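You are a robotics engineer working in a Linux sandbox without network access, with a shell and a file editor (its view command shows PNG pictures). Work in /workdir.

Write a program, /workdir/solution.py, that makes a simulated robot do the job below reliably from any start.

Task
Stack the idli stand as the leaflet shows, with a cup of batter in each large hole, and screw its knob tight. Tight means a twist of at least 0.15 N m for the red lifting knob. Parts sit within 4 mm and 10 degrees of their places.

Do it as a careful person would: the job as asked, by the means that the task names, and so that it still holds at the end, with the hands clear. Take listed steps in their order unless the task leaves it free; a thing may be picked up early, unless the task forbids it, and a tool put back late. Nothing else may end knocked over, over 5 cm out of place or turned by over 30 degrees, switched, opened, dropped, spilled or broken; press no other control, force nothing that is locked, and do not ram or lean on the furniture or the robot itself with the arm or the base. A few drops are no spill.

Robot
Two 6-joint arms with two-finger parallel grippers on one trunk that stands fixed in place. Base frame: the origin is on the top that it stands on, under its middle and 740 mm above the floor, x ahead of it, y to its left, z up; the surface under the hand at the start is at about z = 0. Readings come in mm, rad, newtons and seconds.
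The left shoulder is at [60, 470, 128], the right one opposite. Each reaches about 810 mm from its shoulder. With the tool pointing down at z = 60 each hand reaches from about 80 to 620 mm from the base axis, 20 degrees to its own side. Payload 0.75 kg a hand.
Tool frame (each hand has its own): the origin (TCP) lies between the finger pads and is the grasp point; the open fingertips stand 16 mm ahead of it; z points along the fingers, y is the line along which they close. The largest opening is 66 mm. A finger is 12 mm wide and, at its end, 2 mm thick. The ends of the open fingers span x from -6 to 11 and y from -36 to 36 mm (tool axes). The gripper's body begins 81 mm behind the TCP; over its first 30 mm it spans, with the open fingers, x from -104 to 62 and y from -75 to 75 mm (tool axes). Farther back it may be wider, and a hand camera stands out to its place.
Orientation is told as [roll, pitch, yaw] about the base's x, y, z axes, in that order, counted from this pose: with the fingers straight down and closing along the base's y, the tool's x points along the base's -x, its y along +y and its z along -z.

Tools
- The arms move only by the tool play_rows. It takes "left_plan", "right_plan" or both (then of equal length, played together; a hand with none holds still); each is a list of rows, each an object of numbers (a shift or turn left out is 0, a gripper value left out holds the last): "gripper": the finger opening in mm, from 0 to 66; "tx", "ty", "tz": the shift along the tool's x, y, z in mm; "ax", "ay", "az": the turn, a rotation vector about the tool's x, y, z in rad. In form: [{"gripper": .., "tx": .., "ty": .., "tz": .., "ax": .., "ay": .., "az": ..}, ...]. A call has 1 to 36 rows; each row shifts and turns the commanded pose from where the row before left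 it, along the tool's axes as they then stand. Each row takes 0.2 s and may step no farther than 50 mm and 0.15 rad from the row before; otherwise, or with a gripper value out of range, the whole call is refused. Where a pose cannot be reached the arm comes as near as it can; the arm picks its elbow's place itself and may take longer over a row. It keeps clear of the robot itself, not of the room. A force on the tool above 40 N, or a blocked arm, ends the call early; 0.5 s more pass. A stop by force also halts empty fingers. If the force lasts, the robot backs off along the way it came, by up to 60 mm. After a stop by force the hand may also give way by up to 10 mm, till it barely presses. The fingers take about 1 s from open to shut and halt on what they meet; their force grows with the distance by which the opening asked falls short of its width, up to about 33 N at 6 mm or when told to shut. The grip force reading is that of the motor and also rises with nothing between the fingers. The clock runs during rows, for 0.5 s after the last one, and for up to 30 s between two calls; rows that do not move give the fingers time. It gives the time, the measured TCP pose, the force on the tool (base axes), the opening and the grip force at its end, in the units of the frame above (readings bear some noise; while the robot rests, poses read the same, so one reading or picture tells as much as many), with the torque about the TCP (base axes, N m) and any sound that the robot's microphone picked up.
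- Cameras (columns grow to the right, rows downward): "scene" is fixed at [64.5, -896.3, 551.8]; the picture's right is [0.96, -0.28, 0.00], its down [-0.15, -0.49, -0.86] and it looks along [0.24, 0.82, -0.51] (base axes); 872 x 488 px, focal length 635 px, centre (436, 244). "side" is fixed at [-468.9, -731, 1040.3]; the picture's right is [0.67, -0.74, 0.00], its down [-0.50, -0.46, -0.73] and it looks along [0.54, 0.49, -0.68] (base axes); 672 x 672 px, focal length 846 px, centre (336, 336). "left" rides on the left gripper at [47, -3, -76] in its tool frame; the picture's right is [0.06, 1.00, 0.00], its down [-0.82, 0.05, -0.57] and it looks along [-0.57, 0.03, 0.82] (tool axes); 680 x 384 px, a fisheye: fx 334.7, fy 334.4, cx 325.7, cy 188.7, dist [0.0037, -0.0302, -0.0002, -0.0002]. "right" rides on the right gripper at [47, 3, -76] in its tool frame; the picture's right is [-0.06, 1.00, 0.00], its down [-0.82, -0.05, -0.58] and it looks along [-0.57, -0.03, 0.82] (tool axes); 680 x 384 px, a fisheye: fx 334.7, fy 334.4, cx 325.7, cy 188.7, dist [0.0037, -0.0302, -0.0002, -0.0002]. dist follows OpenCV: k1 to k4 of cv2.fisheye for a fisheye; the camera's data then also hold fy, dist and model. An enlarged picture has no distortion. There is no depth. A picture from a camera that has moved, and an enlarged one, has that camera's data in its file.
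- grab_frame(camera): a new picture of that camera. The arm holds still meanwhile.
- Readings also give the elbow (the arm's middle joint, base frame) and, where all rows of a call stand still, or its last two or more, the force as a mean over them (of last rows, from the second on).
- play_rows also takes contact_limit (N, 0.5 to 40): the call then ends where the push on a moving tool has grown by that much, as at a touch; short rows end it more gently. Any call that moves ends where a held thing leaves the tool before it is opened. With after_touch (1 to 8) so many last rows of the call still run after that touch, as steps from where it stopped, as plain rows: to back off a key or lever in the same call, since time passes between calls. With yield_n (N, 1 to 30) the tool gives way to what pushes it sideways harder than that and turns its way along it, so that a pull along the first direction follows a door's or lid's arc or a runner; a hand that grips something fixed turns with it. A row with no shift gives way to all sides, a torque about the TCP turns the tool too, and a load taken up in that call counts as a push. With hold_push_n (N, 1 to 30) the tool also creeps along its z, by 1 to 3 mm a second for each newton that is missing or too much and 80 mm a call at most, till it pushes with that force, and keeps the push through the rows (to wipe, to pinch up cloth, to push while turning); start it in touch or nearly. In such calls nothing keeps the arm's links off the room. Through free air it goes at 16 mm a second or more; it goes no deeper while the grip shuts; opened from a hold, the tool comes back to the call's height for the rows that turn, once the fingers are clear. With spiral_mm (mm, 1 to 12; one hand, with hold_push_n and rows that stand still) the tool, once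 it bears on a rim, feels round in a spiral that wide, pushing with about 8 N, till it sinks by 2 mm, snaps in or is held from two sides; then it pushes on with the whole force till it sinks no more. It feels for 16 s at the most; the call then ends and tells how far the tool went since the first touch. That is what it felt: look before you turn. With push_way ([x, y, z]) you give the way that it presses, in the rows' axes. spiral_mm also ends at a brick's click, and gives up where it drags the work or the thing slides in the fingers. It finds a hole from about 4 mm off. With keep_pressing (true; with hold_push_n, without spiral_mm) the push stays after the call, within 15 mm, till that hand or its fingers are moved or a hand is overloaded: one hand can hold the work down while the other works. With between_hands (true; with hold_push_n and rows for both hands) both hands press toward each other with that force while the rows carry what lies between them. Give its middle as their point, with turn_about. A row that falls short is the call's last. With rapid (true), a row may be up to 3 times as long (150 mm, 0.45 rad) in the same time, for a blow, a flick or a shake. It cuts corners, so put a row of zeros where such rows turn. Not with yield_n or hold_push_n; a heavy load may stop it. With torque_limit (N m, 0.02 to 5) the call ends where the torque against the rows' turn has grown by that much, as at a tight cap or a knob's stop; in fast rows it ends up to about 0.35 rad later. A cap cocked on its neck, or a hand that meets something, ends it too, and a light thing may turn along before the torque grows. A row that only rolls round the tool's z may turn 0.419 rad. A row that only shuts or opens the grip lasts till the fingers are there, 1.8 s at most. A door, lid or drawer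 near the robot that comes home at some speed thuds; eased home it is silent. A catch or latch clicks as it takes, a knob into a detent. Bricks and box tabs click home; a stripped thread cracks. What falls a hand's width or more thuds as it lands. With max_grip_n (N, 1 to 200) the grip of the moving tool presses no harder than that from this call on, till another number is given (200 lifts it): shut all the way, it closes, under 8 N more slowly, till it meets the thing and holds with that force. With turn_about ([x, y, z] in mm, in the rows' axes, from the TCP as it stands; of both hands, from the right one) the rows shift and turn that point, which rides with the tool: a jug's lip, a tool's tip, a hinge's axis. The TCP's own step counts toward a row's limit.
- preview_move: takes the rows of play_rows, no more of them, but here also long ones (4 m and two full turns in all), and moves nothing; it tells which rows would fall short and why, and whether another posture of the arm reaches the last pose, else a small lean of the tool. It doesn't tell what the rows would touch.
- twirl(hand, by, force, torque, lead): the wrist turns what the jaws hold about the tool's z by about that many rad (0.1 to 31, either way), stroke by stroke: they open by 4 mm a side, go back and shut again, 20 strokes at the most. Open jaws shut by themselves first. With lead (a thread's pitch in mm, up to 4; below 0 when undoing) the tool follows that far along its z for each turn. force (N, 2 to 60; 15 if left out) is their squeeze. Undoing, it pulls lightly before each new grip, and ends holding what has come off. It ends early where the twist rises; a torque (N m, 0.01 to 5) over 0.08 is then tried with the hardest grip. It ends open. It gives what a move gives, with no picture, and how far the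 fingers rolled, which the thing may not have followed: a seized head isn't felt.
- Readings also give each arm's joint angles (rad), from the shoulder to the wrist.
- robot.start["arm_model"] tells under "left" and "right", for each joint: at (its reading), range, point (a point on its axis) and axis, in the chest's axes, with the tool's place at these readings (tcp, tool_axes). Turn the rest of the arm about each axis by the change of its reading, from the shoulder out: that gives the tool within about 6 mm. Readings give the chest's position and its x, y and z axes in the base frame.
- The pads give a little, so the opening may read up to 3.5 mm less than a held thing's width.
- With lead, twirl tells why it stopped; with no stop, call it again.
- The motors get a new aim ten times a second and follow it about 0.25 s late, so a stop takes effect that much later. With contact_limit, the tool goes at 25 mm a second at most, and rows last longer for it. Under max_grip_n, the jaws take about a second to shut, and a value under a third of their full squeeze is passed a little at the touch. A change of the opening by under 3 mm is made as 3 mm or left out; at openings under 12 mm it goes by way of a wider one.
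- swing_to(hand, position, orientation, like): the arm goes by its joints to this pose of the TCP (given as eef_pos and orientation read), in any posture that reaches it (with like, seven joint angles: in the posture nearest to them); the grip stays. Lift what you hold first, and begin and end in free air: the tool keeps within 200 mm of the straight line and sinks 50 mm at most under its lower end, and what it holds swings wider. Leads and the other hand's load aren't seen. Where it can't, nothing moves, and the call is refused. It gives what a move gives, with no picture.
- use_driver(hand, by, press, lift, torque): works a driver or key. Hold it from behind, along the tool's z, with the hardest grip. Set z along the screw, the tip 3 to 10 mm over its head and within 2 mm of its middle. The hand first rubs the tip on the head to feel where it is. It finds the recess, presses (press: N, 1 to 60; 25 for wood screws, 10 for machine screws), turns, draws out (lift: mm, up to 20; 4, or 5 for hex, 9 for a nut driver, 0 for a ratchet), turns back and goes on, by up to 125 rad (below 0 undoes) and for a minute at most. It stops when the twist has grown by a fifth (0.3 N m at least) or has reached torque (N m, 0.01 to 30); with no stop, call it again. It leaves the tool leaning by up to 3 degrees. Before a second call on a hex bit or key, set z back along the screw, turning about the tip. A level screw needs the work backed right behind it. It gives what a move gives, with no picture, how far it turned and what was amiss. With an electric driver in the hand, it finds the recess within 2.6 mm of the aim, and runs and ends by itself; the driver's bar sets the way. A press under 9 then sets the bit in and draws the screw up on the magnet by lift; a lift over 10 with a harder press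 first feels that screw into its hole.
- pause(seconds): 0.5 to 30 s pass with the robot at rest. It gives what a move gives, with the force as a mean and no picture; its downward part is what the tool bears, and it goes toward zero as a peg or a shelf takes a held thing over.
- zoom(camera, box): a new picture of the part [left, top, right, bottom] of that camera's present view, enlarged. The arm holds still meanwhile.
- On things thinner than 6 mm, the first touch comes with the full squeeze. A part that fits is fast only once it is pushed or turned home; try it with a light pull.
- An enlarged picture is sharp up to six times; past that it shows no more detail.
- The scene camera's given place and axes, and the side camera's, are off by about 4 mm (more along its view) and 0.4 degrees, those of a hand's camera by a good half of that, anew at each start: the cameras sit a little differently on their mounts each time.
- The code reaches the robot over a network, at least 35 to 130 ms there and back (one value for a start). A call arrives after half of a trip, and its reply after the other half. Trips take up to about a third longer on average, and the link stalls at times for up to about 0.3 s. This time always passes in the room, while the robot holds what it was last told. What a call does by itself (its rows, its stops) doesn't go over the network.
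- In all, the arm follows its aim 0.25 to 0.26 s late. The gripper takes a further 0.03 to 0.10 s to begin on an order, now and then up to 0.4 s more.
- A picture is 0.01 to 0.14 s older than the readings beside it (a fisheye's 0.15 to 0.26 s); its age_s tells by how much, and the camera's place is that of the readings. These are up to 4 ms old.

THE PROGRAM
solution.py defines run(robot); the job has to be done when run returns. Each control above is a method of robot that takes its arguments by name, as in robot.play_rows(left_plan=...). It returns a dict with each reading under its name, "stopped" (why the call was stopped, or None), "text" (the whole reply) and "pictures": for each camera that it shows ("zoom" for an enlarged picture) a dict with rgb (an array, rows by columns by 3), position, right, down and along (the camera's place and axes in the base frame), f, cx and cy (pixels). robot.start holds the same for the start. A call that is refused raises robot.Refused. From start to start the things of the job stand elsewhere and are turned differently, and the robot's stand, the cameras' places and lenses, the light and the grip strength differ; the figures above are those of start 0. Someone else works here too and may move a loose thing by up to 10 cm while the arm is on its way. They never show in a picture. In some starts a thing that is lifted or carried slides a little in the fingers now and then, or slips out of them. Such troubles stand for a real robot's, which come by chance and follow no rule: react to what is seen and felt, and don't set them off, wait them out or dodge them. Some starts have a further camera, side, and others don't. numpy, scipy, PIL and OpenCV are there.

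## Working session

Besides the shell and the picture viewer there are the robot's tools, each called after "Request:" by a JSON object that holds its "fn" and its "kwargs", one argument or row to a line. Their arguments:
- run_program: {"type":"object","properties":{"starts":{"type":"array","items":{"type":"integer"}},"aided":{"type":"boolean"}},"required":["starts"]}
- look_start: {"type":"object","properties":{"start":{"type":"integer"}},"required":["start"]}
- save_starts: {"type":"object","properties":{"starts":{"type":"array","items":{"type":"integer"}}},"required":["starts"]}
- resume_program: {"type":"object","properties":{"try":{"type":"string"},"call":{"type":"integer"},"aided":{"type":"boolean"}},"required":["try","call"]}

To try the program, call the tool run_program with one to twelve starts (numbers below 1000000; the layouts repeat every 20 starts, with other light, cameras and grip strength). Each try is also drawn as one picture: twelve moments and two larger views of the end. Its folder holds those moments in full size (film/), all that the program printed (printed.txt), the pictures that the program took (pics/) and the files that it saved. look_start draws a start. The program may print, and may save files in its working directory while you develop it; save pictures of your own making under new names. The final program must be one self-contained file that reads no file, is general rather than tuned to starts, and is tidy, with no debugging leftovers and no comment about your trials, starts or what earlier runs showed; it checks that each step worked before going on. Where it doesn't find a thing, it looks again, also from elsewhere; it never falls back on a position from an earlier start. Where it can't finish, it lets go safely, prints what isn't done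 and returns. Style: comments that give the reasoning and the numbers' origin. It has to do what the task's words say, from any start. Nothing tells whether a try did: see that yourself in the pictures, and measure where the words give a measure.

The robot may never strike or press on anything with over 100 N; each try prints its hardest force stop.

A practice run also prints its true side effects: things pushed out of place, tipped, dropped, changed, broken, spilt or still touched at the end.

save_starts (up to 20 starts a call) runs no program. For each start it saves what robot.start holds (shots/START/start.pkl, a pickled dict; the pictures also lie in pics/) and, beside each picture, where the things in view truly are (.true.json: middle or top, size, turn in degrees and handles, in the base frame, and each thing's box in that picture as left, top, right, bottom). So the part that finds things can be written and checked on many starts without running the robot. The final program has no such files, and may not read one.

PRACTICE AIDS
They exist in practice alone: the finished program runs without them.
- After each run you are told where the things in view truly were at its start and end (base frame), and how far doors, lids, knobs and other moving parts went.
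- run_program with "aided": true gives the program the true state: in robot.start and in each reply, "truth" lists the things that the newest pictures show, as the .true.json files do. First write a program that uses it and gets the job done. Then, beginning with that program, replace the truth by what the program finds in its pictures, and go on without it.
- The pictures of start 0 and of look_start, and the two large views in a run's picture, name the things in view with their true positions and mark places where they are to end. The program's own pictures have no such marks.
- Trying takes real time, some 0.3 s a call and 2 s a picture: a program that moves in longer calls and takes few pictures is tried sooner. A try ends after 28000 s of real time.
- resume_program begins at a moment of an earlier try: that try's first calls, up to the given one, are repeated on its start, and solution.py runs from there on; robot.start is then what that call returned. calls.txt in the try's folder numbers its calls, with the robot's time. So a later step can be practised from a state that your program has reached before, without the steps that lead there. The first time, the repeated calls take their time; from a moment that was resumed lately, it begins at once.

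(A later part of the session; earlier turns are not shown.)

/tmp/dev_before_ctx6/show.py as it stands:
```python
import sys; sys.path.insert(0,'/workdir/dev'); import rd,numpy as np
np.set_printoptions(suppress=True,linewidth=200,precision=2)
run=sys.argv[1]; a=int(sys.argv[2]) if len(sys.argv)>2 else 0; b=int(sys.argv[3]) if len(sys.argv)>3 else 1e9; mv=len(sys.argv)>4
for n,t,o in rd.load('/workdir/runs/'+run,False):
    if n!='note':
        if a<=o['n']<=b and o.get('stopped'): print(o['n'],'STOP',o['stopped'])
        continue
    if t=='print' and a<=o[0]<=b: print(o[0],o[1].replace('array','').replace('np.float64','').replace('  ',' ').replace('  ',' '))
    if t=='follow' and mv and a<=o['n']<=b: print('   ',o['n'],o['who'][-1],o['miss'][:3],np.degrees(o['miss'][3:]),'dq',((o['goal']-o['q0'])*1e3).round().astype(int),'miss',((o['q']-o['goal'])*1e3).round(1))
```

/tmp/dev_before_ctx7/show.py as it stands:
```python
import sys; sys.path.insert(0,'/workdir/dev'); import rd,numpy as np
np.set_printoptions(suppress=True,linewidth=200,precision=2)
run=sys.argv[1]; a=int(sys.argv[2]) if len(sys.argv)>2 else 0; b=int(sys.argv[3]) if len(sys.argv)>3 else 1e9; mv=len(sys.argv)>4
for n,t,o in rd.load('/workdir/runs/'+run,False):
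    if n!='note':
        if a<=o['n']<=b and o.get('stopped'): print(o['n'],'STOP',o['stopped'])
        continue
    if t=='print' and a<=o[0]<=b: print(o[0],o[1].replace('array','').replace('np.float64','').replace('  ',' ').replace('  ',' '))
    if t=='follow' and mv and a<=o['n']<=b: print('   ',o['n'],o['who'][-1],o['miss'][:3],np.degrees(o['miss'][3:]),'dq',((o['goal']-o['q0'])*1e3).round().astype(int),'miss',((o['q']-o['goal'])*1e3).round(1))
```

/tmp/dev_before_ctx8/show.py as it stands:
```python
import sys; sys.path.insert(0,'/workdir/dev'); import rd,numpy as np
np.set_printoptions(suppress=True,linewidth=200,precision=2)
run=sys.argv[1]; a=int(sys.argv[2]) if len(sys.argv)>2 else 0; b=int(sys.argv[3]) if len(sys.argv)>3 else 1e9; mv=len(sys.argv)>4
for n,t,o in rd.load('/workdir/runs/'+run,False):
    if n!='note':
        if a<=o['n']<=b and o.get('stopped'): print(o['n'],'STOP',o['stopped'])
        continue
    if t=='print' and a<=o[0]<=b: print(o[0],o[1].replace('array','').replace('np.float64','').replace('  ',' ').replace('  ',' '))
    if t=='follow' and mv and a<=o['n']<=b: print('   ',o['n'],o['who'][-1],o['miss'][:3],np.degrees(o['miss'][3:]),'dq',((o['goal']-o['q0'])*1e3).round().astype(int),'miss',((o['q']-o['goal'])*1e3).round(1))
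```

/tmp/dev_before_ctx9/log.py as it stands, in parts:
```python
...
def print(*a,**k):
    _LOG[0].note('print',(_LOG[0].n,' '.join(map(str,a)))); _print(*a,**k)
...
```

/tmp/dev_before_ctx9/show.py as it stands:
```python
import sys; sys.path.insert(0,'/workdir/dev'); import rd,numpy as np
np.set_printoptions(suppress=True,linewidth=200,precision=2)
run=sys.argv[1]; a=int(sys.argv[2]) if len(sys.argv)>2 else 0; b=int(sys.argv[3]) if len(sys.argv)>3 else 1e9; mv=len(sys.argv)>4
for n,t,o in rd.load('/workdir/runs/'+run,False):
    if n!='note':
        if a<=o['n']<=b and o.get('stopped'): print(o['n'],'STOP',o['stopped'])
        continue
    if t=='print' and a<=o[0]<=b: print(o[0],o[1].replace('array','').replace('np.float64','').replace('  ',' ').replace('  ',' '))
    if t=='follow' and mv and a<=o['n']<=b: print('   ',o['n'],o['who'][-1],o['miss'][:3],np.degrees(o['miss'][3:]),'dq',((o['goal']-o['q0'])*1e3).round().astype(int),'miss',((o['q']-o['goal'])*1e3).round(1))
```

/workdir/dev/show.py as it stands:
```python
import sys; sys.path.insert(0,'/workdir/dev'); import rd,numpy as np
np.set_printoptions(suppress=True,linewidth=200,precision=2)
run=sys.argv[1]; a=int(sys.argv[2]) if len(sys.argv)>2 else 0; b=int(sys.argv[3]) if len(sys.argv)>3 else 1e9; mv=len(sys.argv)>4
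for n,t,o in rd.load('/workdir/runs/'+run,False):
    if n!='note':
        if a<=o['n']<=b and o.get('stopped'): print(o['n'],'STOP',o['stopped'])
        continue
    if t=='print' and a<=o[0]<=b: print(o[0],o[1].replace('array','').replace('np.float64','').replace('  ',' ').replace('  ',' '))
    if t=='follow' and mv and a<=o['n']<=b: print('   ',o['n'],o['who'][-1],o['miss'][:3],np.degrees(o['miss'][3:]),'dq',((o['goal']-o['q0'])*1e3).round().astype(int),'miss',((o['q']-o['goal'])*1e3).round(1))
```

Request:
{"fn": "run_program", "kwargs": {
  "starts": [53,56,57,60,61,63,65,66,67,68,69,70]
}}

```text
start 53: the program ran to its end; ended at 1416 s after 625 calls; force stops 0; side effects: none; picture: runs/024_start53/film.png
truly, at the start (base frame, mm): idli stand base middle [394.0, -52.0, 82.0], turned -84.0 degrees; idli cup middle [241.0, 401.0, 19.0], turned -87.0 degrees; idli cup middle [247.0, 309.0, 19.0], turned -87.0 degrees; idli cup middle [252.0, 218.0, 19.0], turned -87.0 degrees; idli cup middle [257.0, 126.0, 19.0], turned -87.0 degrees; black spacer middle [242.0, -222.0, 18.0], turned -87.0 degrees; holed idli plate middle [418.0, -272.0, 13.0], turned -87.0 degrees; idli cup middle [346.0, 407.0, 19.0], turned -87.0 degrees; idli cup middle [351.0, 315.0, 19.0], turned -87.0 degrees; idli cup middle [357.0, 224.0, 19.0], turned -87.0 degrees; idli cup middle [362.0, 132.0, 19.0], turned -87.0 degrees; black spacer middle [245.0, -277.0, 18.0], turned -87.0 degrees; holed idli plate middle [293.0, -467.0, 13.0], turned -87.0 degrees; idli cup middle [451.0, 413.0, 19.0], turned -87.0 degrees; idli cup middle [456.0, 321.0, 19.0], turned -87.0 degrees; idli cup middle [461.0, 229.0, 19.0], turned -87.0 degrees
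truly, at the end (base frame, mm): idli stand base middle [189.0, -27.0, 82.0], turned -69.0 degrees; idli cup middle [167.0, -73.0, 109.0], turned -35.0 degrees; idli cup middle [235.0, -47.0, 65.0], turned 100.0 degrees; idli cup middle [143.0, -7.0, 22.0], turned 14.0 degrees; idli cup middle [168.0, -73.0, 22.0], turned -172.0 degrees; black spacer middle [189.0, -27.0, 51.0], turned 50.0 degrees; holed idli plate middle [189.0, -27.0, 73.0], turned 22.0 degrees; idli cup middle [143.0, -5.0, 109.0], turned -84.0 degrees; idli cup middle [209.0, 20.0, 65.0], turned -142.0 degrees; idli cup middle [210.0, 20.0, 22.0], turned -129.0 degrees; idli cup middle [235.0, -47.0, 22.0], turned -12.0 degrees; black spacer middle [189.0, -27.0, 95.0], turned 29.0 degrees; holed idli plate middle [189.0, -27.0, 117.0], turned -160.0 degrees; idli cup middle [211.0, 19.0, 109.0], turned -161.0 degrees; idli cup middle [235.0, -49.0, 109.0], turned 31.0 degrees; idli cup middle [142.0, -7.0, 65.0], turned 5.0 degrees
Setback at cup 2 of tier 1: the cup was no longer where it had been seen
Done: the stand is stacked and its knob is tight.

start 56: the program ran to its end; ended at 1347 s after 610 calls; force stops 0; side effects: none; picture: runs/024_start56/film.png
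truly, at the start (base frame, mm): idli stand base middle [393.0, -41.0, 82.0], turned -84.0 degrees; idli cup middle [259.0, 407.0, 19.0], turned -90.0 degrees; idli cup middle [258.0, 315.0, 19.0], turned -90.0 degrees; idli cup middle [258.0, 223.0, 19.0], turned -90.0 degrees; idli cup middle [258.0, 131.0, 19.0], turned -90.0 degrees; black spacer middle [253.0, -206.0, 18.0], turned -89.0 degrees; holed idli plate middle [428.0, -262.0, 13.0], turned -89.0 degrees; idli cup middle [364.0, 407.0, 19.0], turned -90.0 degrees; idli cup middle [363.0, 315.0, 19.0], turned -90.0 degrees; idli cup middle [363.0, 223.0, 19.0], turned -90.0 degrees; idli cup middle [363.0, 131.0, 19.0], turned -90.0 degrees; black spacer middle [255.0, -261.0, 18.0], turned -89.0 degrees; holed idli plate middle [296.0, -452.0, 13.0], turned -89.0 degrees; idli cup middle [469.0, 407.0, 19.0], turned -90.0 degrees; idli cup middle [468.0, 315.0, 19.0], turned -90.0 degrees; idli cup middle [468.0, 223.0, 19.0], turned -90.0 degrees
truly, at the end (base frame, mm): idli stand base middle [217.0, -25.0, 82.0], turned -70.0 degrees; idli cup middle [263.0, -45.0, 109.0], turned 25.0 degrees; idli cup middle [194.0, -71.0, 65.0], turned 92.0 degrees; idli cup middle [170.0, -3.0, 22.0], turned 32.0 degrees; idli cup middle [195.0, -70.0, 22.0], turned -178.0 degrees; holed idli plate middle [217.0, -25.0, 73.0], turned 109.0 degrees; idli cup middle [170.0, -4.0, 109.0], turned -149.0 degrees; idli cup middle [171.0, -2.0, 65.0], turned -11.0 degrees; idli cup middle [239.0, 21.0, 22.0], turned -136.0 degrees; idli cup middle [263.0, -46.0, 22.0], turned 92.0 degrees; black spacer middle [216.0, -25.0, 95.0], turned 31.0 degrees; holed idli plate middle [217.0, -25.0, 117.0], turned -159.0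 degrees; idli cup middle [237.0, 22.0, 109.0], turned -163.0 degrees; idli cup middle [195.0, -70.0, 109.0], turned -36.0 degrees; idli cup middle [239.0, 21.0, 65.0], turned 145.0 degrees; idli cup middle [262.0, -47.0, 65.0], turned -172.0 degrees
Done: the stand is stacked and its knob is tight.

start 57: the program ran to its end; ended at 1467 s after 662 calls; force stops 0; side effects: none; picture: runs/024_start57/film.png
truly, at the start (base frame, mm): idli stand base middle [375.0, -2.0, 82.0], turned -90.0 degrees; idli cup middle [251.0, 457.0, 19.0], turned -88.0 degrees; idli cup middle [254.0, 365.0, 19.0], turned -88.0 degrees; idli cup middle [256.0, 273.0, 19.0], turned -88.0 degrees; idli cup middle [259.0, 181.0, 19.0], turned -88.0 degrees; black spacer middle [256.0, -170.0, 18.0], turned -90.0 degrees; holed idli plate middle [429.0, -230.0, 13.0], turned -90.0 degrees; idli cup middle [356.0, 460.0, 19.0], turned -88.0 degrees; idli cup middle [359.0, 368.0, 19.0], turned -88.0 degrees; idli cup middle [361.0, 276.0, 19.0], turned -88.0 degrees; idli cup middle [364.0, 184.0, 19.0], turned -88.0 degrees; black spacer middle [256.0, -225.0, 18.0], turned -90.0 degrees; holed idli plate middle [293.0, -417.0, 13.0], turned -90.0 degrees; idli cup middle [461.0, 463.0, 19.0], turned -88.0 degrees; idli cup middle [463.0, 371.0, 19.0], turned -88.0 degrees; idli cup middle [466.0, 279.0, 19.0], turned -88.0 degrees
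truly, at the end (base frame, mm): idli stand base middle [215.0, -6.0, 82.0], turned -81.0 degrees; idli cup middle [185.0, -46.0, 109.0], turned -46.0 degrees; idli cup middle [246.0, 35.0, 109.0], turned -11.0 degrees; idli cup middle [244.0, 35.0, 22.0], turned 138.0 degrees; idli cup middle [256.0, -35.0, 22.0], turned -8.0 degrees; black spacer middle [215.0, -5.0, 51.0], turned 27.0 degrees; holed idli plate middle [215.0, -5.0, 73.0], turned -82.0 degrees; idli cup middle [255.0, -36.0, 109.0], turned 16.0 degrees; idli cup middle [175.0, 26.0, 65.0], turned 21.0 degrees; idli cup middle [174.0, 24.0, 22.0], turned -20.0 degrees; idli cup middle [186.0, -48.0, 22.0], turned 63.0 degrees; black spacer middle [215.0, -6.0, 95.0], turned 30.0 degrees; holed idli plate middle [215.0, -6.0, 117.0], turned -173.0 degrees; idli cup middle [175.0, 26.0, 109.0], turned -100.0 degrees; idli cup middle [246.0, 35.0, 65.0], turned -171.0 degrees; idli cup middle [255.0, -37.0, 65.0], turned 75.0 degrees
Setback at cup 2 of tier 1: the cup was no longer where it had been seen
Done: the stand is stacked and its knob is tight.

start 60: the program ran to its end; ended at 1501 s after 675 calls; force stops 0; side effects: none; picture: runs/024_start60/film.png
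truly, at the start (base frame, mm): idli stand base middle [398.0, 4.0, 82.0], turned -93.0 degrees; idli cup middle [244.0, 471.0, 19.0], turned -91.0 degrees; idli cup middle [243.0, 379.0, 19.0], turned -91.0 degrees; idli cup middle [241.0, 287.0, 19.0], turned -91.0 degrees; idli cup middle [240.0, 195.0, 19.0], turned -91.0 degrees; black spacer middle [248.0, -154.0, 18.0], turned -89.0 degrees; holed idli plate middle [422.0, -210.0, 13.0], turned -89.0 degrees; idli cup middle [349.0, 469.0, 19.0], turned -91.0 degrees; idli cup middle [348.0, 377.0, 19.0], turned -91.0 degrees; idli cup middle [346.0, 285.0, 19.0], turned -91.0 degrees; idli cup middle [345.0, 193.0, 19.0], turned -91.0 degrees; black spacer middle [249.0, -209.0, 18.0], turned -89.0 degrees; holed idli plate middle [289.0, -400.0, 13.0], turned -89.0 degrees; idli cup middle [454.0, 468.0, 19.0], turned -91.0 degrees; idli cup middle [453.0, 376.0, 19.0], turned -91.0 degrees; idli cup middle [451.0, 284.0, 19.0], turned -91.0 degrees
truly, at the end (base frame, mm): idli stand base middle [215.0, -7.0, 82.0], turned -79.0 degrees; idli cup middle [173.0, 21.0, 109.0], turned 1.0 degrees; idli cup middle [243.0, 36.0, 65.0], turned 94.0 degrees; idli cup middle [243.0, 35.0, 22.0], turned 132.0 degrees; idli cup middle [256.0, -35.0, 22.0], turned -6.0 degrees; holed idli plate middle [215.0, -7.0, 73.0], turned -79.0 degrees; idli cup middle [257.0, -36.0, 109.0], turned 50.0 degrees; idli cup middle [243.0, 35.0, 109.0], turned -24.0 degrees; idli cup middle [257.0, -35.0, 65.0], turned -82.0 degrees; idli cup middle [187.0, -49.0, 22.0], turned 90.0 degrees; black spacer middle [215.0, -7.0, 95.0], turned 36.0 degrees; holed idli plate middle [214.0, -7.0, 117.0], turned -80.0 degrees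; idli cup middle [186.0, -49.0, 109.0], turned 171.0 degrees; idli cup middle [173.0, 21.0, 65.0], turned -21.0 degrees; idli cup middle [187.0, -50.0, 65.0], turned 88.0 degrees; idli cup middle [173.0, 21.0, 22.0], turned -23.0 degrees
Setback at setting the knob on: the knob does not go onto the stud
Done: the stand is stacked and its knob is tight.

start 61: the program ran to its end; ended at 1393 s after 608 calls; force stops 0; side effects: none; picture: runs/024_start61/film.png
truly, at the start (base frame, mm): idli stand base middle [384.0, 9.0, 82.0], turned -92.0 degrees; idli cup middle [249.0, 474.0, 19.0], turned -93.0 degrees; idli cup middle [245.0, 382.0, 19.0], turned -93.0 degrees; idli cup middle [240.0, 290.0, 19.0], turned -93.0 degrees; idli cup middle [236.0, 198.0, 19.0], turned -93.0 degrees; black spacer middle [242.0, -150.0, 18.0], turned -89.0 degrees; holed idli plate middle [415.0, -207.0, 13.0], turned -89.0 degrees; idli cup middle [354.0, 469.0, 19.0], turned -93.0 degrees; idli cup middle [349.0, 377.0, 19.0], turned -93.0 degrees; idli cup middle [345.0, 286.0, 19.0], turned -93.0 degrees; idli cup middle [341.0, 194.0, 19.0], turned -93.0 degrees; black spacer middle [242.0, -205.0, 18.0], turned -89.0 degrees; holed idli plate middle [282.0, -396.0, 13.0], turned -89.0 degrees; idli cup middle [459.0, 465.0, 19.0], turned -93.0 degrees; idli cup middle [454.0, 373.0, 19.0], turned -93.0 degrees; idli cup middle [450.0, 281.0, 19.0], turned -93.0 degrees
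truly, at the end (base frame, mm): idli stand base middle [215.0, -6.0, 82.0], turned -69.0 degrees; idli cup middle [194.0, -52.0, 109.0], turned -104.0 degrees; idli cup middle [235.0, 42.0, 65.0], turned 102.0 degrees; idli cup middle [235.0, 41.0, 22.0], turned 138.0 degrees; idli cup middle [261.0, -27.0, 22.0], turned 3.0 degrees; black spacer middle [215.0, -6.0, 51.0], turned 44.0 degrees; holed idli plate middle [215.0, -5.0, 73.0], turned -69.0 degrees; idli cup middle [235.0, 41.0, 109.0], turned -73.0 degrees; idli cup middle [168.0, 16.0, 65.0], turned -13.0 degrees; idli cup middle [261.0, -25.0, 65.0], turned -72.0 degrees; idli cup middle [194.0, -51.0, 22.0], turned 96.0 degrees; black spacer middle [215.0, -6.0, 95.0], turned 44.0 degrees; holed idli plate middle [215.0, -5.0, 117.0], turned 21.0 degrees; idli cup middle [168.0, 15.0, 109.0], turned -14.0 degrees; idli cup middle [261.0, -25.0, 109.0], turned 58.0 degrees; idli cup middle [195.0, -51.0, 65.0], turned 66.0 degrees
Done: the stand is stacked and its knob is tight.

start 63: the program ran to its end; ended at 1548 s after 668 calls; force stops 0; side effects: none; picture: runs/024_start63/film.png
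truly, at the start (base frame, mm): idli stand base middle [396.0, 3.0, 82.0], turned -95.0 degrees; idli cup middle [236.0, 461.0, 19.0], turned -87.0 degrees; idli cup middle [242.0, 369.0, 19.0], turned -87.0 degrees; idli cup middle [247.0, 278.0, 19.0], turned -87.0 degrees; idli cup middle [253.0, 186.0, 19.0], turned -87.0 degrees; black spacer middle [257.0, -157.0, 18.0], turned -93.0 degrees; holed idli plate middle [427.0, -225.0, 13.0], turned -93.0 degrees; idli cup middle [341.0, 467.0, 19.0], turned -87.0 degrees; idli cup middle [347.0, 376.0, 19.0], turned -87.0 degrees; idli cup middle [352.0, 284.0, 19.0], turned -87.0 degrees; idli cup middle [357.0, 192.0, 19.0], turned -87.0 degrees; black spacer middle [254.0, -212.0, 18.0], turned -93.0 degrees; holed idli plate middle [282.0, -405.0, 13.0], turned -93.0 degrees; idli cup middle [446.0, 474.0, 19.0], turned -87.0 degrees; idli cup middle [451.0, 382.0, 19.0], turned -87.0 degrees; idli cup middle [457.0, 290.0, 19.0], turned -87.0 degrees
truly, at the end (base frame, mm): idli stand base middle [212.0, 1.0, 82.0], turned -71.0 degrees; idli cup middle [166.0, 25.0, 65.0], turned 3.0 degrees; idli cup middle [165.0, 22.0, 109.0], turned 42.0 degrees; idli cup middle [232.0, 47.0, 109.0], turned 23.0 degrees; idli cup middle [257.0, -21.0, 22.0], turned 2.0 degrees; black spacer middle [212.0, 0.0, 51.0], turned 41.0 degrees; holed idli plate middle [211.0, 1.0, 73.0], turned -73.0 degrees; idli cup middle [258.0, -20.0, 109.0], turned 66.0 degrees; idli cup middle [187.0, -44.0, 65.0], turned 103.0 degrees; idli cup middle [233.0, 46.0, 22.0], turned -34.0 degrees; idli cup middle [190.0, -44.0, 22.0], turned 102.0 degrees; black spacer middle [212.0, 1.0, 95.0], turned 42.0 degrees; holed idli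 plate middle [212.0, 1.0, 117.0], turned 21.0 degrees; idli cup middle [190.0, -46.0, 109.0], turned -173.0 degrees; idli cup middle [235.0, 46.0, 65.0], turned 141.0 degrees; idli cup middle [256.0, -23.0, 65.0], turned -120.0 degrees
Setback at cup 3 of tier 1: the cup was no longer where it had been seen
Done: the stand is stacked and its knob is tight.

start 65: the program ran to its end; ended at 1434 s after 628 calls; force stops 0; side effects: none; picture: runs/024_start65/film.png
truly, at the start (base frame, mm): idli stand base middle [382.0, 0.0, 82.0], turned -90.0 degrees; idli cup middle [253.0, 461.0, 19.0], turned -95.0 degrees; idli cup middle [246.0, 369.0, 19.0], turned -95.0 degrees; idli cup middle [239.0, 278.0, 19.0], turned -95.0 degrees; idli cup middle [231.0, 186.0, 19.0], turned -95.0 degrees; black spacer middle [263.0, -145.0, 18.0], turned -91.0 degrees; holed idli plate middle [435.0, -207.0, 13.0], turned -91.0 degrees; idli cup middle [358.0, 453.0, 19.0], turned -95.0 degrees; idli cup middle [351.0, 361.0, 19.0], turned -95.0 degrees; idli cup middle [343.0, 269.0, 19.0], turned -95.0 degrees; idli cup middle [336.0, 178.0, 19.0], turned -95.0 degrees; black spacer middle [262.0, -200.0, 18.0], turned -91.0 degrees; holed idli plate middle [295.0, -392.0, 13.0], turned -91.0 degrees; idli cup middle [463.0, 444.0, 19.0], turned -95.0 degrees; idli cup middle [455.0, 353.0, 19.0], turned -95.0 degrees; idli cup middle [448.0, 261.0, 19.0], turned -95.0 degrees
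truly, at the end (base frame, mm): idli stand base middle [214.0, 3.0, 82.0], turned -71.0 degrees; idli cup middle [260.0, -18.0, 109.0], turned 18.0 degrees; idli cup middle [238.0, 47.0, 65.0], turned 116.0 degrees; idli cup middle [236.0, 48.0, 22.0], turned 140.0 degrees; idli cup middle [260.0, -20.0, 22.0], turned -4.0 degrees; black spacer middle [215.0, 2.0, 51.0], turned 37.0 degrees; holed idli plate middle [215.0, 3.0, 73.0], turned -72.0 degrees; idli cup middle [169.0, 24.0, 109.0], turned -96.0 degrees; idli cup middle [170.0, 26.0, 65.0], turned -16.0 degrees; idli cup middle [260.0, -20.0, 65.0], turned -83.0 degrees; idli cup middle [192.0, -42.0, 22.0], turned 93.0 degrees; black spacer middle [214.0, 2.0, 95.0], turned 40.0 degrees; holed idli plate middle [214.0, 3.0, 117.0], turned 20.0 degrees; idli cup middle [235.0, 49.0, 109.0], turned -170.0 degrees; idli cup middle [194.0, -43.0, 109.0], turned -43.0 degrees; idli cup middle [192.0, -42.0, 65.0], turned 66.0 degrees
Setback at the plate of tier 3: the plate was no longer where it had been seen
Done: the stand is stacked and its knob is tight.

start 66: the program ran to its end; ended at 1594 s after 691 calls; force stops 0; side effects: none; picture: runs/024_start66/film.png
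truly, at the start (base frame, mm): idli stand base middle [369.0, 3.0, 82.0], turned -95.0 degrees; idli cup middle [234.0, 460.0, 19.0], turned -87.0 degrees; idli cup middle [239.0, 368.0, 19.0], turned -87.0 degrees; idli cup middle [243.0, 276.0, 19.0], turned -87.0 degrees; idli cup middle [248.0, 184.0, 19.0], turned -87.0 degrees; black spacer middle [250.0, -159.0, 18.0], turned -92.0 degrees; holed idli plate middle [421.0, -224.0, 13.0], turned -92.0 degrees; idli cup middle [339.0, 465.0, 19.0], turned -87.0 degrees; idli cup middle [344.0, 373.0, 19.0], turned -87.0 degrees; idli cup middle [348.0, 281.0, 19.0], turned -87.0 degrees; idli cup middle [353.0, 190.0, 19.0], turned -87.0 degrees; black spacer middle [249.0, -214.0, 18.0], turned -92.0 degrees; holed idli plate middle [280.0, -407.0, 13.0], turned -92.0 degrees; idli cup middle [444.0, 470.0, 19.0], turned -87.0 degrees; idli cup middle [449.0, 378.0, 19.0], turned -87.0 degrees; idli cup middle [453.0, 286.0, 19.0], turned -87.0 degrees
truly, at the end (base frame, mm): idli stand base middle [222.0, 5.0, 82.0], turned -71.0 degrees; idli cup middle [234.0, 460.0, 19.0], turned -87.0 degrees; idli cup middle [239.0, 368.0, 19.0], turned -87.0 degrees; idli cup middle [243.0, 276.0, 19.0], turned -87.0 degrees; idli cup middle [248.0, 184.0, 19.0], turned -87.0 degrees; black spacer middle [250.0, -159.0, 18.0], turned -92.0 degrees; holed idli plate middle [421.0, -224.0, 13.0], turned -92.0 degrees; idli cup middle [339.0, 465.0, 19.0], turned -87.0 degrees; idli cup middle [344.0, 373.0, 19.0], turned -87.0 degrees; idli cup middle [348.0, 281.0, 19.0], turned -87.0 degrees; idli cup middle [353.0, 190.0, 19.0], turned -87.0 degrees; black spacer middle [249.0, -214.0, 18.0], turned -92.0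 degrees; holed idli plate middle [280.0, -407.0, 13.0], turned -92.0 degrees; idli cup middle [444.0, 470.0, 19.0], turned -87.0 degrees; idli cup middle [449.0, 378.0, 19.0], turned -87.0 degrees; idli cup middle [453.0, 286.0, 19.0], turned -87.0 degrees
Setback at setting the stand within reach: the stand was no longer where it had been seen
Setback at setting the stand within reach: the stand was no longer where it had been seen
Setback at setting the stand within reach: the stand was no longer where it had been seen
Setback at setting the stand within reach: the stand was no longer where it had been seen
Setback at setting the stand within reach: the stand was no longer where it had been seen
Setback at setting the stand within reach: the stand was no longer where it had been seen
Setback at setting the stand within reach: the stand was no longer where it had been seen
Setback at setting the stand within reach: the stand was no longer where it had been seen
Setback at setting the stand within reach: the stand was no longer where it had been seen
Setback at setting the stand within reach: the stand was no longer where it had been seen
Setback at setting the stand within reach: the stand was no longer where it had been seen
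Setback at setting the stand within reach: the stand was no longer where it had been seen
Not done: setting the stand within reach and all that follows, as it failed 12 times.

start 67: the program ran to its end; ended at 1249 s after 525 calls; force stops 0; side effects: none; picture: runs/024_start67/film.png
truly, at the start (base frame, mm): idli stand base middle [364.0, -20.0, 82.0], turned -83.0 degrees; idli cup middle [251.0, 457.0, 19.0], turned -94.0 degrees; idli cup middle [244.0, 365.0, 19.0], turned -94.0 degrees; idli cup middle [238.0, 273.0, 19.0], turned -94.0 degrees; idli cup middle [231.0, 182.0, 19.0], turned -94.0 degrees; black spacer middle [254.0, -182.0, 18.0], turned -90.0 degrees; holed idli plate middle [427.0, -242.0, 13.0], turned -90.0 degrees; idli cup middle [356.0, 450.0, 19.0], turned -94.0 degrees; idli cup middle [349.0, 358.0, 19.0], turned -94.0 degrees; idli cup middle [343.0, 266.0, 19.0], turned -94.0 degrees; idli cup middle [336.0, 174.0, 19.0], turned -94.0 degrees; black spacer middle [254.0, -237.0, 18.0], turned -90.0 degrees; holed idli plate middle [291.0, -429.0, 13.0], turned -90.0 degrees; idli cup middle [460.0, 442.0, 19.0], turned -94.0 degrees; idli cup middle [454.0, 350.0, 19.0], turned -94.0 degrees; idli cup middle [447.0, 259.0, 19.0], turned -94.0 degrees
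truly, at the end (base frame, mm): idli stand base middle [219.0, 2.0, 82.0], turned -71.0 degrees; idli cup middle [241.0, 49.0, 66.0], turned -94.0 degrees; idli cup middle [174.0, 25.0, 110.0], turned 50.0 degrees; idli cup middle [238.0, 273.0, 19.0], turned -94.0 degrees; idli cup middle [198.0, -44.0, 22.0], turned -178.0 degrees; black spacer middle [220.0, 3.0, 52.0], turned 41.0 degrees; holed idli plate middle [220.0, 2.0, 74.0], turned -70.0 degrees; idli cup middle [198.0, -42.0, 107.0], turned -40.0 degrees; idli cup middle [265.0, -19.0, 66.0], turned 88.0 degrees; idli cup middle [241.0, 49.0, 22.0], turned -142.0 degrees; idli cup middle [265.0, -20.0, 22.0], turned 81.0 degrees; black spacer middle [220.0, 2.0, 96.0], turned 41.0 degrees; holed idli plate middle [219.0, 2.0, 118.0], turned -161.0 degrees; idli cup middle [265.0, -20.0, 110.0], turned 21.0 degrees; idli cup middle [173.0, 24.0, 66.0], turned 32.0 degrees; idli cup middle [198.0, -43.0, 65.0], turned 104.0 degrees
Not done: cup 4 of tier 3 and all that follows, as no cup is left to be found.

start 68: the program ran to its end; ended at 1463 s after 637 calls; force stops 0; side effects: none; picture: runs/024_start68/film.png
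truly, at the start (base frame, mm): idli stand base middle [400.0, 7.0, 82.0], turned -92.0 degrees; idli cup middle [252.0, 475.0, 19.0], turned -94.0 degrees; idli cup middle [245.0, 383.0, 19.0], turned -94.0 degrees; idli cup middle [238.0, 291.0, 19.0], turned -94.0 degrees; idli cup middle [232.0, 199.0, 19.0], turned -94.0 degrees; black spacer middle [261.0, -166.0, 18.0], turned -91.0 degrees; holed idli plate middle [432.0, -230.0, 13.0], turned -91.0 degrees; idli cup middle [356.0, 467.0, 19.0], turned -94.0 degrees; idli cup middle [350.0, 375.0, 19.0], turned -94.0 degrees; idli cup middle [343.0, 283.0, 19.0], turned -94.0 degrees; idli cup middle [336.0, 192.0, 19.0], turned -94.0 degrees; black spacer middle [260.0, -221.0, 18.0], turned -91.0 degrees; holed idli plate middle [293.0, -414.0, 13.0], turned -91.0 degrees; idli cup middle [461.0, 459.0, 19.0], turned -94.0 degrees; idli cup middle [454.0, 368.0, 19.0], turned -94.0 degrees; idli cup middle [448.0, 276.0, 19.0], turned -94.0 degrees
truly, at the end (base frame, mm): idli stand base middle [220.0, -6.0, 82.0], turned -74.0 degrees; idli cup middle [193.0, -50.0, 109.0], turned -118.0 degrees; idli cup middle [245.0, 38.0, 65.0], turned 94.0 degrees; idli cup middle [177.0, 18.0, 22.0], turned -18.0 degrees; idli cup middle [264.0, -31.0, 22.0], turned -78.0 degrees; black spacer middle [221.0, -7.0, 51.0], turned 34.0 degrees; holed idli plate middle [220.0, -6.0, 73.0], turned -75.0 degrees; idli cup middle [247.0, 37.0, 109.0], turned -78.0 degrees; idli cup middle [176.0, 20.0, 65.0], turned -20.0 degrees; idli cup middle [264.0, -31.0, 65.0], turned -79.0 degrees; idli cup middle [196.0, -50.0, 22.0], turned 90.0 degrees; holed idli plate middle [220.0, -6.0, 117.0], turned 13.0 degrees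; idli cup middle [177.0, 21.0, 109.0], turned -19.0 degrees; idli cup middle [263.0, -33.0, 109.0], turned 50.0 degrees; idli cup middle [196.0, -50.0, 65.0], turned 64.0 degrees; idli cup middle [245.0, 38.0, 22.0], turned 137.0 degrees
Setback at cup 1 of tier 1: the cup was no longer where it had been seen
Done: the stand is stacked and its knob is tight.

start 69: the program ran to its end; ended at 1399 s after 617 calls; force stops 0; side effects: none; picture: runs/024_start69/film.png
truly, at the start (base frame, mm): idli stand base middle [372.0, 10.0, 82.0], turned -88.0 degrees; idli cup middle [241.0, 454.0, 19.0], turned -89.0 degrees; idli cup middle [242.0, 362.0, 19.0], turned -89.0 degrees; idli cup middle [244.0, 270.0, 19.0], turned -89.0 degrees; idli cup middle [245.0, 178.0, 19.0], turned -89.0 degrees; black spacer middle [252.0, -155.0, 18.0], turned -91.0 degrees; holed idli plate middle [423.0, -219.0, 13.0], turned -91.0 degrees; idli cup middle [346.0, 456.0, 19.0], turned -89.0 degrees; idli cup middle [347.0, 364.0, 19.0], turned -89.0 degrees; idli cup middle [348.0, 272.0, 19.0], turned -89.0 degrees; idli cup middle [350.0, 180.0, 19.0], turned -89.0 degrees; black spacer middle [251.0, -210.0, 18.0], turned -91.0 degrees; holed idli plate middle [284.0, -403.0, 13.0], turned -91.0 degrees; idli cup middle [451.0, 457.0, 19.0], turned -89.0 degrees; idli cup middle [452.0, 365.0, 19.0], turned -89.0 degrees; idli cup middle [453.0, 273.0, 19.0], turned -89.0 degrees
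truly, at the end (base frame, mm): idli stand base middle [218.0, -5.0, 82.0], turned -72.0 degrees; idli cup middle [263.0, -29.0, 109.0], turned 24.0 degrees; idli cup middle [239.0, 41.0, 65.0], turned 117.0 degrees; idli cup middle [240.0, 40.0, 22.0], turned 145.0 degrees; idli cup middle [263.0, -28.0, 22.0], turned 1.0 degrees; black spacer middle [217.0, -5.0, 51.0], turned 37.0 degrees; holed idli plate middle [218.0, -5.0, 73.0], turned -69.0 degrees; idli cup middle [173.0, 18.0, 109.0], turned -103.0 degrees; idli cup middle [172.0, 15.0, 65.0], turned -17.0 degrees; idli cup middle [265.0, -26.0, 65.0], turned -67.0 degrees; idli cup middle [195.0, -50.0, 22.0], turned 92.0 degrees; black spacer middle [218.0, -6.0, 95.0], turned 39.0 degrees; holed idli plate middle [218.0, -5.0, 117.0], turned 17.0 degrees; idli cup middle [241.0, 40.0, 109.0], turned -156.0 degrees; idli cup middle [194.0, -50.0, 109.0], turned -37.0 degrees; idli cup middle [198.0, -52.0, 65.0], turned 68.0 degrees
Setback at the plate of tier 3: the plate was no longer where it had been seen
Done: the stand is stacked and its knob is tight.

start 70: the program ran to its end; ended at 1431 s after 641 calls; force stops 0; side effects: none; picture: runs/024_start70/film.png
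truly, at the start (base frame, mm): idli stand base middle [372.0, -5.0, 82.0], turned -89.0 degrees; idli cup middle [248.0, 443.0, 19.0], turned -91.0 degrees; idli cup middle [246.0, 351.0, 19.0], turned -91.0 degrees; idli cup middle [244.0, 259.0, 19.0], turned -91.0 degrees; idli cup middle [242.0, 168.0, 19.0], turned -91.0 degrees; black spacer middle [234.0, -191.0, 18.0], turned -86.0 degrees; holed idli plate middle [411.0, -239.0, 13.0], turned -86.0 degrees; idli cup middle [353.0, 441.0, 19.0], turned -91.0 degrees; idli cup middle [351.0, 349.0, 19.0], turned -91.0 degrees; idli cup middle [349.0, 257.0, 19.0], turned -91.0 degrees; idli cup middle [346.0, 165.0, 19.0], turned -91.0 degrees; black spacer middle [238.0, -245.0, 18.0], turned -86.0 degrees; holed idli plate middle [287.0, -435.0, 13.0], turned -86.0 degrees; idli cup middle [458.0, 439.0, 19.0], turned -91.0 degrees; idli cup middle [456.0, 347.0, 19.0], turned -91.0 degrees; idli cup middle [454.0, 255.0, 19.0], turned -91.0 degrees
truly, at the end (base frame, mm): idli stand base middle [214.0, -5.0, 82.0], turned -70.0 degrees; idli cup middle [259.0, -27.0, 109.0], turned 22.0 degrees; idli cup middle [168.0, 17.0, 65.0], turned 34.0 degrees; idli cup middle [169.0, 16.0, 22.0], turned 31.0 degrees; idli cup middle [193.0, -50.0, 22.0], turned 179.0 degrees; holed idli plate middle [214.0, -5.0, 73.0], turned -71.0 degrees; idli cup middle [168.0, 17.0, 109.0], turned -93.0 degrees; idli cup middle [236.0, 41.0, 65.0], turned -154.0 degrees; idli cup middle [192.0, -51.0, 65.0], turned 112.0 degrees; idli cup middle [260.0, -26.0, 22.0], turned 90.0 degrees; black spacer middle [214.0, -5.0, 95.0], turned 104.0 degrees; holed idli plate middle [214.0, -5.0, 117.0], turned 19.0 degrees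; idli cup middle [236.0, 41.0, 109.0], turned -171.0 degrees; idli cup middle [192.0, -51.0, 109.0], turned -38.0 degrees; idli cup middle [260.0, -27.0, 65.0], turned 82.0 degrees; idli cup middle [235.0, 41.0, 22.0], turned 160.0 degrees
Setback at spacer 2: the spacer was no longer where it had been seen
Done: the stand is stacked and its knob is tight.
```

```bash
cd /workdir; ls runs | tail -16
python3 dev/show.py 024_start66 0 135 2>/dev/null | cut -c1-200 | head -90
```

```text
020_start56
020_start57
020_start58
020_start59
024_start53
024_start56
024_start57
024_start60
024_start61
024_start63
024_start65
024_start66
024_start67
024_start68
024_start69
024_start70
50 move 2.093 [0]
50 groups cup [(3, 443, 443), (2, 214, 262), (3, 334, 256), (2, 438, 264), (2, 326, 349), (2, 221, 171)]
50 groups spacer [(5, 251, -156), (5, 249, -267), (5, 250, -212)]
50 groups washer [(7, 456, -371), (2, 449, -447), (2, 576, 606)]
50 groups knob [(5, 454, -446)]
52 stand ((0.93), (0.8), ([ 0.1, 0.2, -0. , -0. , -0. ])) 0.0
52 spot [220. 4. 24.] 90.95 117.017
52 stand grip 85.787 19.974
54 stand ((0.98), (0.46), ([ 0.3, -0. , -0. , 0. , 0.1])) 0.0
60 stand in hand ((0.86), (0.42), ([-0.65, -0.04, 1.2 , -0. , -0. , -0. ]))
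68 stand ((0.98), (0.87), ([ 1.4, 0.7, 0. , -0. , 0.1])) 0.0
68 stand set [-0.351 -1.046 0.  0. -0.  0.005]
70 circle ((0.21), (0.17), 0.0)
74 circle ((0.14), (0.1), 0.0)
76 circle ((0.16), (0.11), 0.0)
78 circle ((0.2), (0.17), 0.0)
81 circle ((0.19), (0.15), 0.0)
84 circle ((0.2), (0.13), 0.0)
87 circle ((0.16), (0.12), 0.0)
89 circle ((0.17), (0.14), 0.0)
92 stand ((0.22), (0.19), ([-2.3, -0.4, -0. , 0. , 5.8])) 0.0
92 stand ((0.97), (0.71), ([ 0.3, 0.8, -0. , 0. , 2.7])) 0.0
92 Setback at setting the stand within reach: the stand was no longer where it had been seen
96 stand ((0.99), (0.88), ([ 0.1, -0.5, -0. , -0. , 0. ])) 0.0
96 spot [220. 4. 24.] 90.95 117.017
96 stand grip 6.803 20.001
99 stand ((0.75), (0.35), ([-0.6, -0.4, -0. , 0. , 0.4])) 0.0
105 stand in hand ((0.85), (0.4), ([0.45, 2.07, 1.3 , 0.02, 0.06, 0.01]))
113 stand ((0.97), (0.87), ([ 1.2, 1.9, -0. , 0. , 0.2])) 0.0
113 stand set [ 1.45 2.856 0. -0.  0.  0.001]
115 circle ((0.86), (0.69), 0.0)
118 circle ((0.93), (0.64), (0.5))
120 circle ((0.89), (0.64), (0.4))
122 circle ((0.96), (0.78), (1.1))
125 circle ((0.97), (0.8), (0.6))
128 circle ((0.89), (0.6), (0.4))
131 circle ((0.93), (0.71), (1.0))
133 circle ((0.95), (0.79), (0.8))
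135 stand ((0.95), (0.83), ([ 0.2, -0.4, -0. , -0. , -0.1])) 0.0
```

```bash
cd /workdir; python3 dev/show.py 024_start67 2>/dev/null | grep -E "groups|search|move|Not done" | cut -c1-400; cat dev/s3.py; cat dev/fitview.py
```

```text
50 move 2.777 [4, 5, 9]
50 groups cup [(6, 342, 271), (4, 443, 172), (5, 446, 265), (5, 338, 178), (4, 354, 457), (4, 451, 358), (2, 457, 449), (3, 248, 460), (3, 348, 363), (2, 232, 187)]
50 groups spacer [(4, 258, -288), (3, 258, -233), (4, 257, -178)]
50 groups washer [(7, 468, -386)]
50 groups knob [(5, 468, -461)]
457 search cup None [('cup', [241.3, 369.2, 34.0], 0)]
524 search cup None []
524 Not done: cup 4 of tier 3 and all that follows, as no cup is left to be found.
exec(open('/workdir/dev/off.py').read())
def dbg(*a): pass
run,kind,lo,hi=sys.argv[1],globals()[sys.argv[2]],int(sys.argv[3]),int(sys.argv[4])
ims=[]
for p in looks(run,lo,hi):
    if p.fisheye is None: continue
    t=time.time(); F=kind.find(p,kind.rest,p.camera[:3,3],260)
    print(p.n,round(time.time()-t,1),[(s.at_height(kind.rest)[:2].round().tolist(),round(yaw_of(s.in_base)/DEG),round(s.match,2)) for s in F])
    if len(sys.argv)>5:
        P=np.array(eval(sys.argv[5])+(kind.rest,)); c=carry(inverse(p.camera),P[None])
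        if not p.shows(c)[0]: continue
        u=p.project(c)[0]; im=draw(p,[],s=3)
        for s in F: draw(p,p.project(carry(s.frame,kind.outline(inverse(s.frame)[:3,3])[:,:3])),im=im,s=3)
        im=cv2.getRectSubPix(im,(300,300),tuple((u*3).astype(float))); cv2.putText(im,f'{p.n}',(4,16),0,.5,(0,255,255),1); ims.append(im)
if ims: sheet(ims,6)
# fitview RUN scale cols n n n ... : logged pictures with the fits drawn in
exec(open('/workdir/dev/off.py').read())
run,s,cols=sys.argv[1],float(sys.argv[2]),int(sys.argv[3]); ns=[int(a) for a in sys.argv[4:]]; ims=[]
for p in looks(run,min(ns),max(ns)):
    if p.n in ns:
        k=s*384/p.rgb.shape[0]; im=draw(p,[],s=k)
        for f,c in zip(p.fits,[(0,255,255),(255,0,255),(255,255,0),(0,0,255)]*20): draw(p,f['px'],c,im,k)
        im=np.pad(im,((0,0),(0,int(round(680*s))-im.shape[1]),(0,0)))[:int(384*s)]
        cv2.putText(im,f'{p.n} {p.who[-1]}',(4,16),0,.5,(0,255,255),1); ims.append(im)
sheet(ims,cols)
```

```bash
cd /workdir; python3 dev/show.py 024_start66 135 300 2>/dev/null | cut -c1-160 | head -75
```

```text
135 stand ((0.95), (0.83), ([ 0.2, -0.4, -0. , -0. , -0.1])) 0.0
138 circle ((0.22), (0.16), (0.7))
142 circle ((0.19), (0.12), (1.5))
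145 circle ((0.24), (0.17), (1.7))
147 circle ((0.2), (0.17), (2.5))
150 circle ((0.19), (0.16), (0.9))
153 circle ((0.24), (0.17), (0.6))
156 circle ((0.21), (0.13), (0.7))
158 circle ((0.15), (0.12), (0.6))
161 stand ((0.31), (0.26), ([ 4.4, 7.2, 0. , 0. , -6.9])) 0.0
161 stand ((0.84), (0.69), ([-0. , -0.7, -0. , 0. , 1.2])) 0.0
161 Setback at setting the stand within reach: the stand was no longer where it had been seen
166 stand ((0.23), (0.19), ([-3.7, -4.2, 0. , -0. , -5.7])) 0.0
166 stand ((0.94), (0.78), ([-0.2, -1.2, -0. , -0. , -1.2])) 0.0
166 spot [220. 4. 24.] 90.95 117.017
168 circle ((0.86), (0.68), 0.0)
171 circle ((0.92), (0.63), (0.3))
173 circle ((0.84), (0.61), (0.7))
175 circle ((0.95), (0.77), (1.0))
178 circle ((0.99), (0.79), (0.4))
181 circle ((0.92), (0.61), (0.6))
184 circle ((0.94), (0.71), (0.8))
186 circle ((0.94), (0.78), (0.7))
188 stand ((0.95), (0.82), ([-0.1, 0.2, 0. , -0. , -0. ])) 0.0
191 circle ((0.24), (0.18), (1.6))
195 circle ((0.16), (0.1), (0.8))
198 circle ((0.22), (0.15), (2.4))
200 circle ((0.21), (0.17), (1.5))
203 circle ((0.18), (0.14), (0.5))
206 circle ((0.23), (0.16), (0.6))
209 circle ((0.22), (0.15), (0.8))
211 circle ((0.13), (0.1), (0.7))
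214 stand ((0.34), (0.28), ([5.9, 6.7, 0. , 0. , 8.3])) 0.0
214 stand ((0.78), (0.62), ([-0.4, 1. , -0. , 0. , 1.1])) 0.0
214 Setback at setting the stand within reach: the stand was no longer where it had been seen
219 stand ((0.3), (0.26), ([-4.5, -4.6, 0. , -0. , 9.3])) 0.0
219 stand ((0.96), (0.78), ([ 0.4, 0.5, -0. , -0. , -1.2])) 0.0
219 spot [220. 4. 24.] 90.95 117.017
221 circle ((0.83), (0.67), 0.0)
225 circle ((0.93), (0.63), (0.4))
227 circle ((0.88), (0.63), (0.5))
229 circle ((0.96), (0.77), (0.8))
232 circle ((0.97), (0.78), (0.4))
235 circle ((0.92), (0.61), (0.6))
238 circle ((0.94), (0.71), (0.6))
240 circle ((0.95), (0.79), (0.7))
242 stand ((0.96), (0.84), ([-0.1, -0.2, -0. , -0. , -0. ])) 0.0
245 circle ((0.22), (0.16), (0.7))
249 circle ((0.2), (0.13), (0.9))
252 circle ((0.25), (0.18), (2.9))
254 circle ((0.2), (0.17), (1.3))
257 circle ((0.18), (0.15), (0.6))
260 circle ((0.24), (0.17), (1.5))
263 circle ((0.21), (0.14), (0.7))
265 circle ((0.17), (0.14), (0.7))
268 stand ((0.28), (0.23), ([ 3.8, 7.2, 0. , 0. , -7. ])) 0.0
268 stand ((0.75), (0.6), ([-0.5, -0.5, -0. , 0. , 1.2])) 0.0
268 Setback at setting the stand within reach: the stand was no longer where it had been seen
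273 stand ((0.24), (0.2), ([-3.4, -4.5, 0. , -0. , -6.5])) 0.0
273 stand ((0.96), (0.78), ([ 0.8, 0.5, -0. , -0. , -1. ])) 0.0
273 spot [220. 4. 24.] 90.95 117.017
275 circle ((0.86), (0.69), 0.0)
278 circle ((0.91), (0.62), (0.4))
280 circle ((0.88), (0.64), (0.4))
282 circle ((0.98), (0.78), (0.8))
285 circle ((0.98), (0.8), (0.5))
288 circle ((0.89), (0.6), (0.4))
291 circle ((0.95), (0.71), (0.9))
293 circle ((0.96), (0.8), (0.9))
295 stand ((0.96), (0.83), ([-0.2, -0.1, 0. , -0. , -0. ])) 0.0
298 circle ((0.24), (0.18), (1.1))
```

```bash
cd /workdir; for r in runs/024_* runs/020_*; do echo -n "$r "; python3 dev/show.py $(basename $r) 0 60 2>/dev/null | grep "groups cup" | python3 -c "
import sys,re
l=sys.stdin.readline(); g=eval(l.split('cup')[1]); print(len(g),[x[0] for x in g])"; done
```

```text
runs/024_start53 12 [6, 5, 6, 4, 5, 5, 2, 3, 4, 2, 2, 2]
runs/024_start56 12 [6, 5, 5, 3, 3, 3, 3, 4, 4, 2, 2, 3]
runs/024_start57 11 [7, 6, 5, 4, 4, 4, 4, 4, 4, 3, 2]
runs/024_start60 10 [6, 5, 5, 5, 3, 4, 3, 4, 4, 2]
runs/024_start61 12 [5, 5, 6, 4, 5, 5, 3, 4, 3, 3, 3, 3]
runs/024_start63 10 [6, 5, 4, 3, 3, 3, 4, 2, 2, 2]
runs/024_start65 12 [5, 6, 5, 4, 4, 4, 3, 2, 2, 3, 3, 2]
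runs/024_start66 6 [3, 2, 3, 2, 2, 2]
runs/024_start67 10 [6, 4, 5, 5, 4, 4, 2, 3, 3, 2]
runs/024_start68 12 [5, 5, 4, 5, 5, 5, 4, 3, 3, 3, 3, 2]
runs/024_start69 12 [6, 6, 6, 5, 4, 4, 4, 3, 3, 2, 3, 2]
runs/024_start70 12 [5, 5, 4, 3, 4, 3, 3, 3, 2, 2, 2, 2]
runs/020_start41 12 [6, 5, 5, 5, 4, 3, 4, 4, 2, 3, 2, 2]
runs/020_start42 12 [6, 5, 4, 4, 4, 5, 4, 2, 3, 3, 3, 2]
runs/020_start44 12 [6, 5, 4, 4, 5, 3, 4, 3, 3, 3, 3, 2]
runs/020_start51 10 [6, 5, 5, 5, 3, 3, 2, 2, 3, 2]
runs/020_start52 12 [6, 6, 6, 5, 3, 4, 3, 4, 3, 3, 2, 2]
runs/020_start53 10 [6, 5, 6, 5, 3, 3, 4, 3, 4, 2]
runs/020_start54 12 [6, 6, 4, 5, 5, 4, 3, 4, 4, 2, 2, 2]
runs/020_start55 12 [5, 6, 5, 5, 4, 4, 4, 3, 4, 3, 3, 3]
runs/020_start56 0 []
runs/020_start57 9 [4, 4, 4, 3, 3, 3, 2, 2, 2]
runs/020_start58 11 [6, 6, 5, 3, 3, 3, 3, 3, 3, 3, 2]
runs/020_start59 12 [6, 5, 4, 5, 5, 5, 3, 4, 4, 2, 3, 2]
```

```bash
cd /workdir; cat dev/s1.py; python3 dev/s1.py 024_start66 0 27 3 0.62 2>&1 | tail -3; cp pics/m.png pics/m66.png; python3 dev/s3.py 024_start67 CUP 440 530 "(238,273)" | cut -c1-200
```

```text
exec(open('/workdir/dev/off.py').read())
run,lo,hi,cols,s=sys.argv[1],int(sys.argv[2]),int(sys.argv[3]),int(sys.argv[4]),float(sys.argv[5])
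ims=[]
for p in looks(run,lo,hi):
    if p.fisheye is None: continue
    im=cv2.resize(p.rgb[:,:,::-1].clip(0,255).astype(np.uint8),None,fx=s,fy=s,interpolation=cv2.INTER_AREA if s<1 else cv2.INTER_CUBIC).copy(); cv2.putText(im,f'{p.n} {p.who[-1]}',(4,16),0,.5,(0,255,255),1); ims.append(im)
sheet(ims,cols)
441 0.1 []
443 0.1 []
445 0.1 []
447 0.0 []
449 0.1 []
451 0.1 []
453 0.1 []
455 0.1 []
457 0.1 [([241.0, 369.0], 0, np.float64(0.87))]
459 0.0 []
461 0.0 []
469 0.1 []
475 0.0 []
478 0.1 []
480 0.1 []
482 0.1 []
484 0.1 []
486 0.1 []
488 0.0 []
490 0.1 [([236.0, 278.0], 0, np.float64(0.88))]
492 0.0 []
494 0.1 []
496 0.1 []
498 0.1 []
500 0.1 []
502 0.1 []
504 0.1 []
506 0.1 []
508 0.1 []
510 0.0 []
512 0.1 []
514 0.1 []
516 0.1 []
518 0.1 []
520 0.1 []
522 0.1 []
524 0.1 []
```

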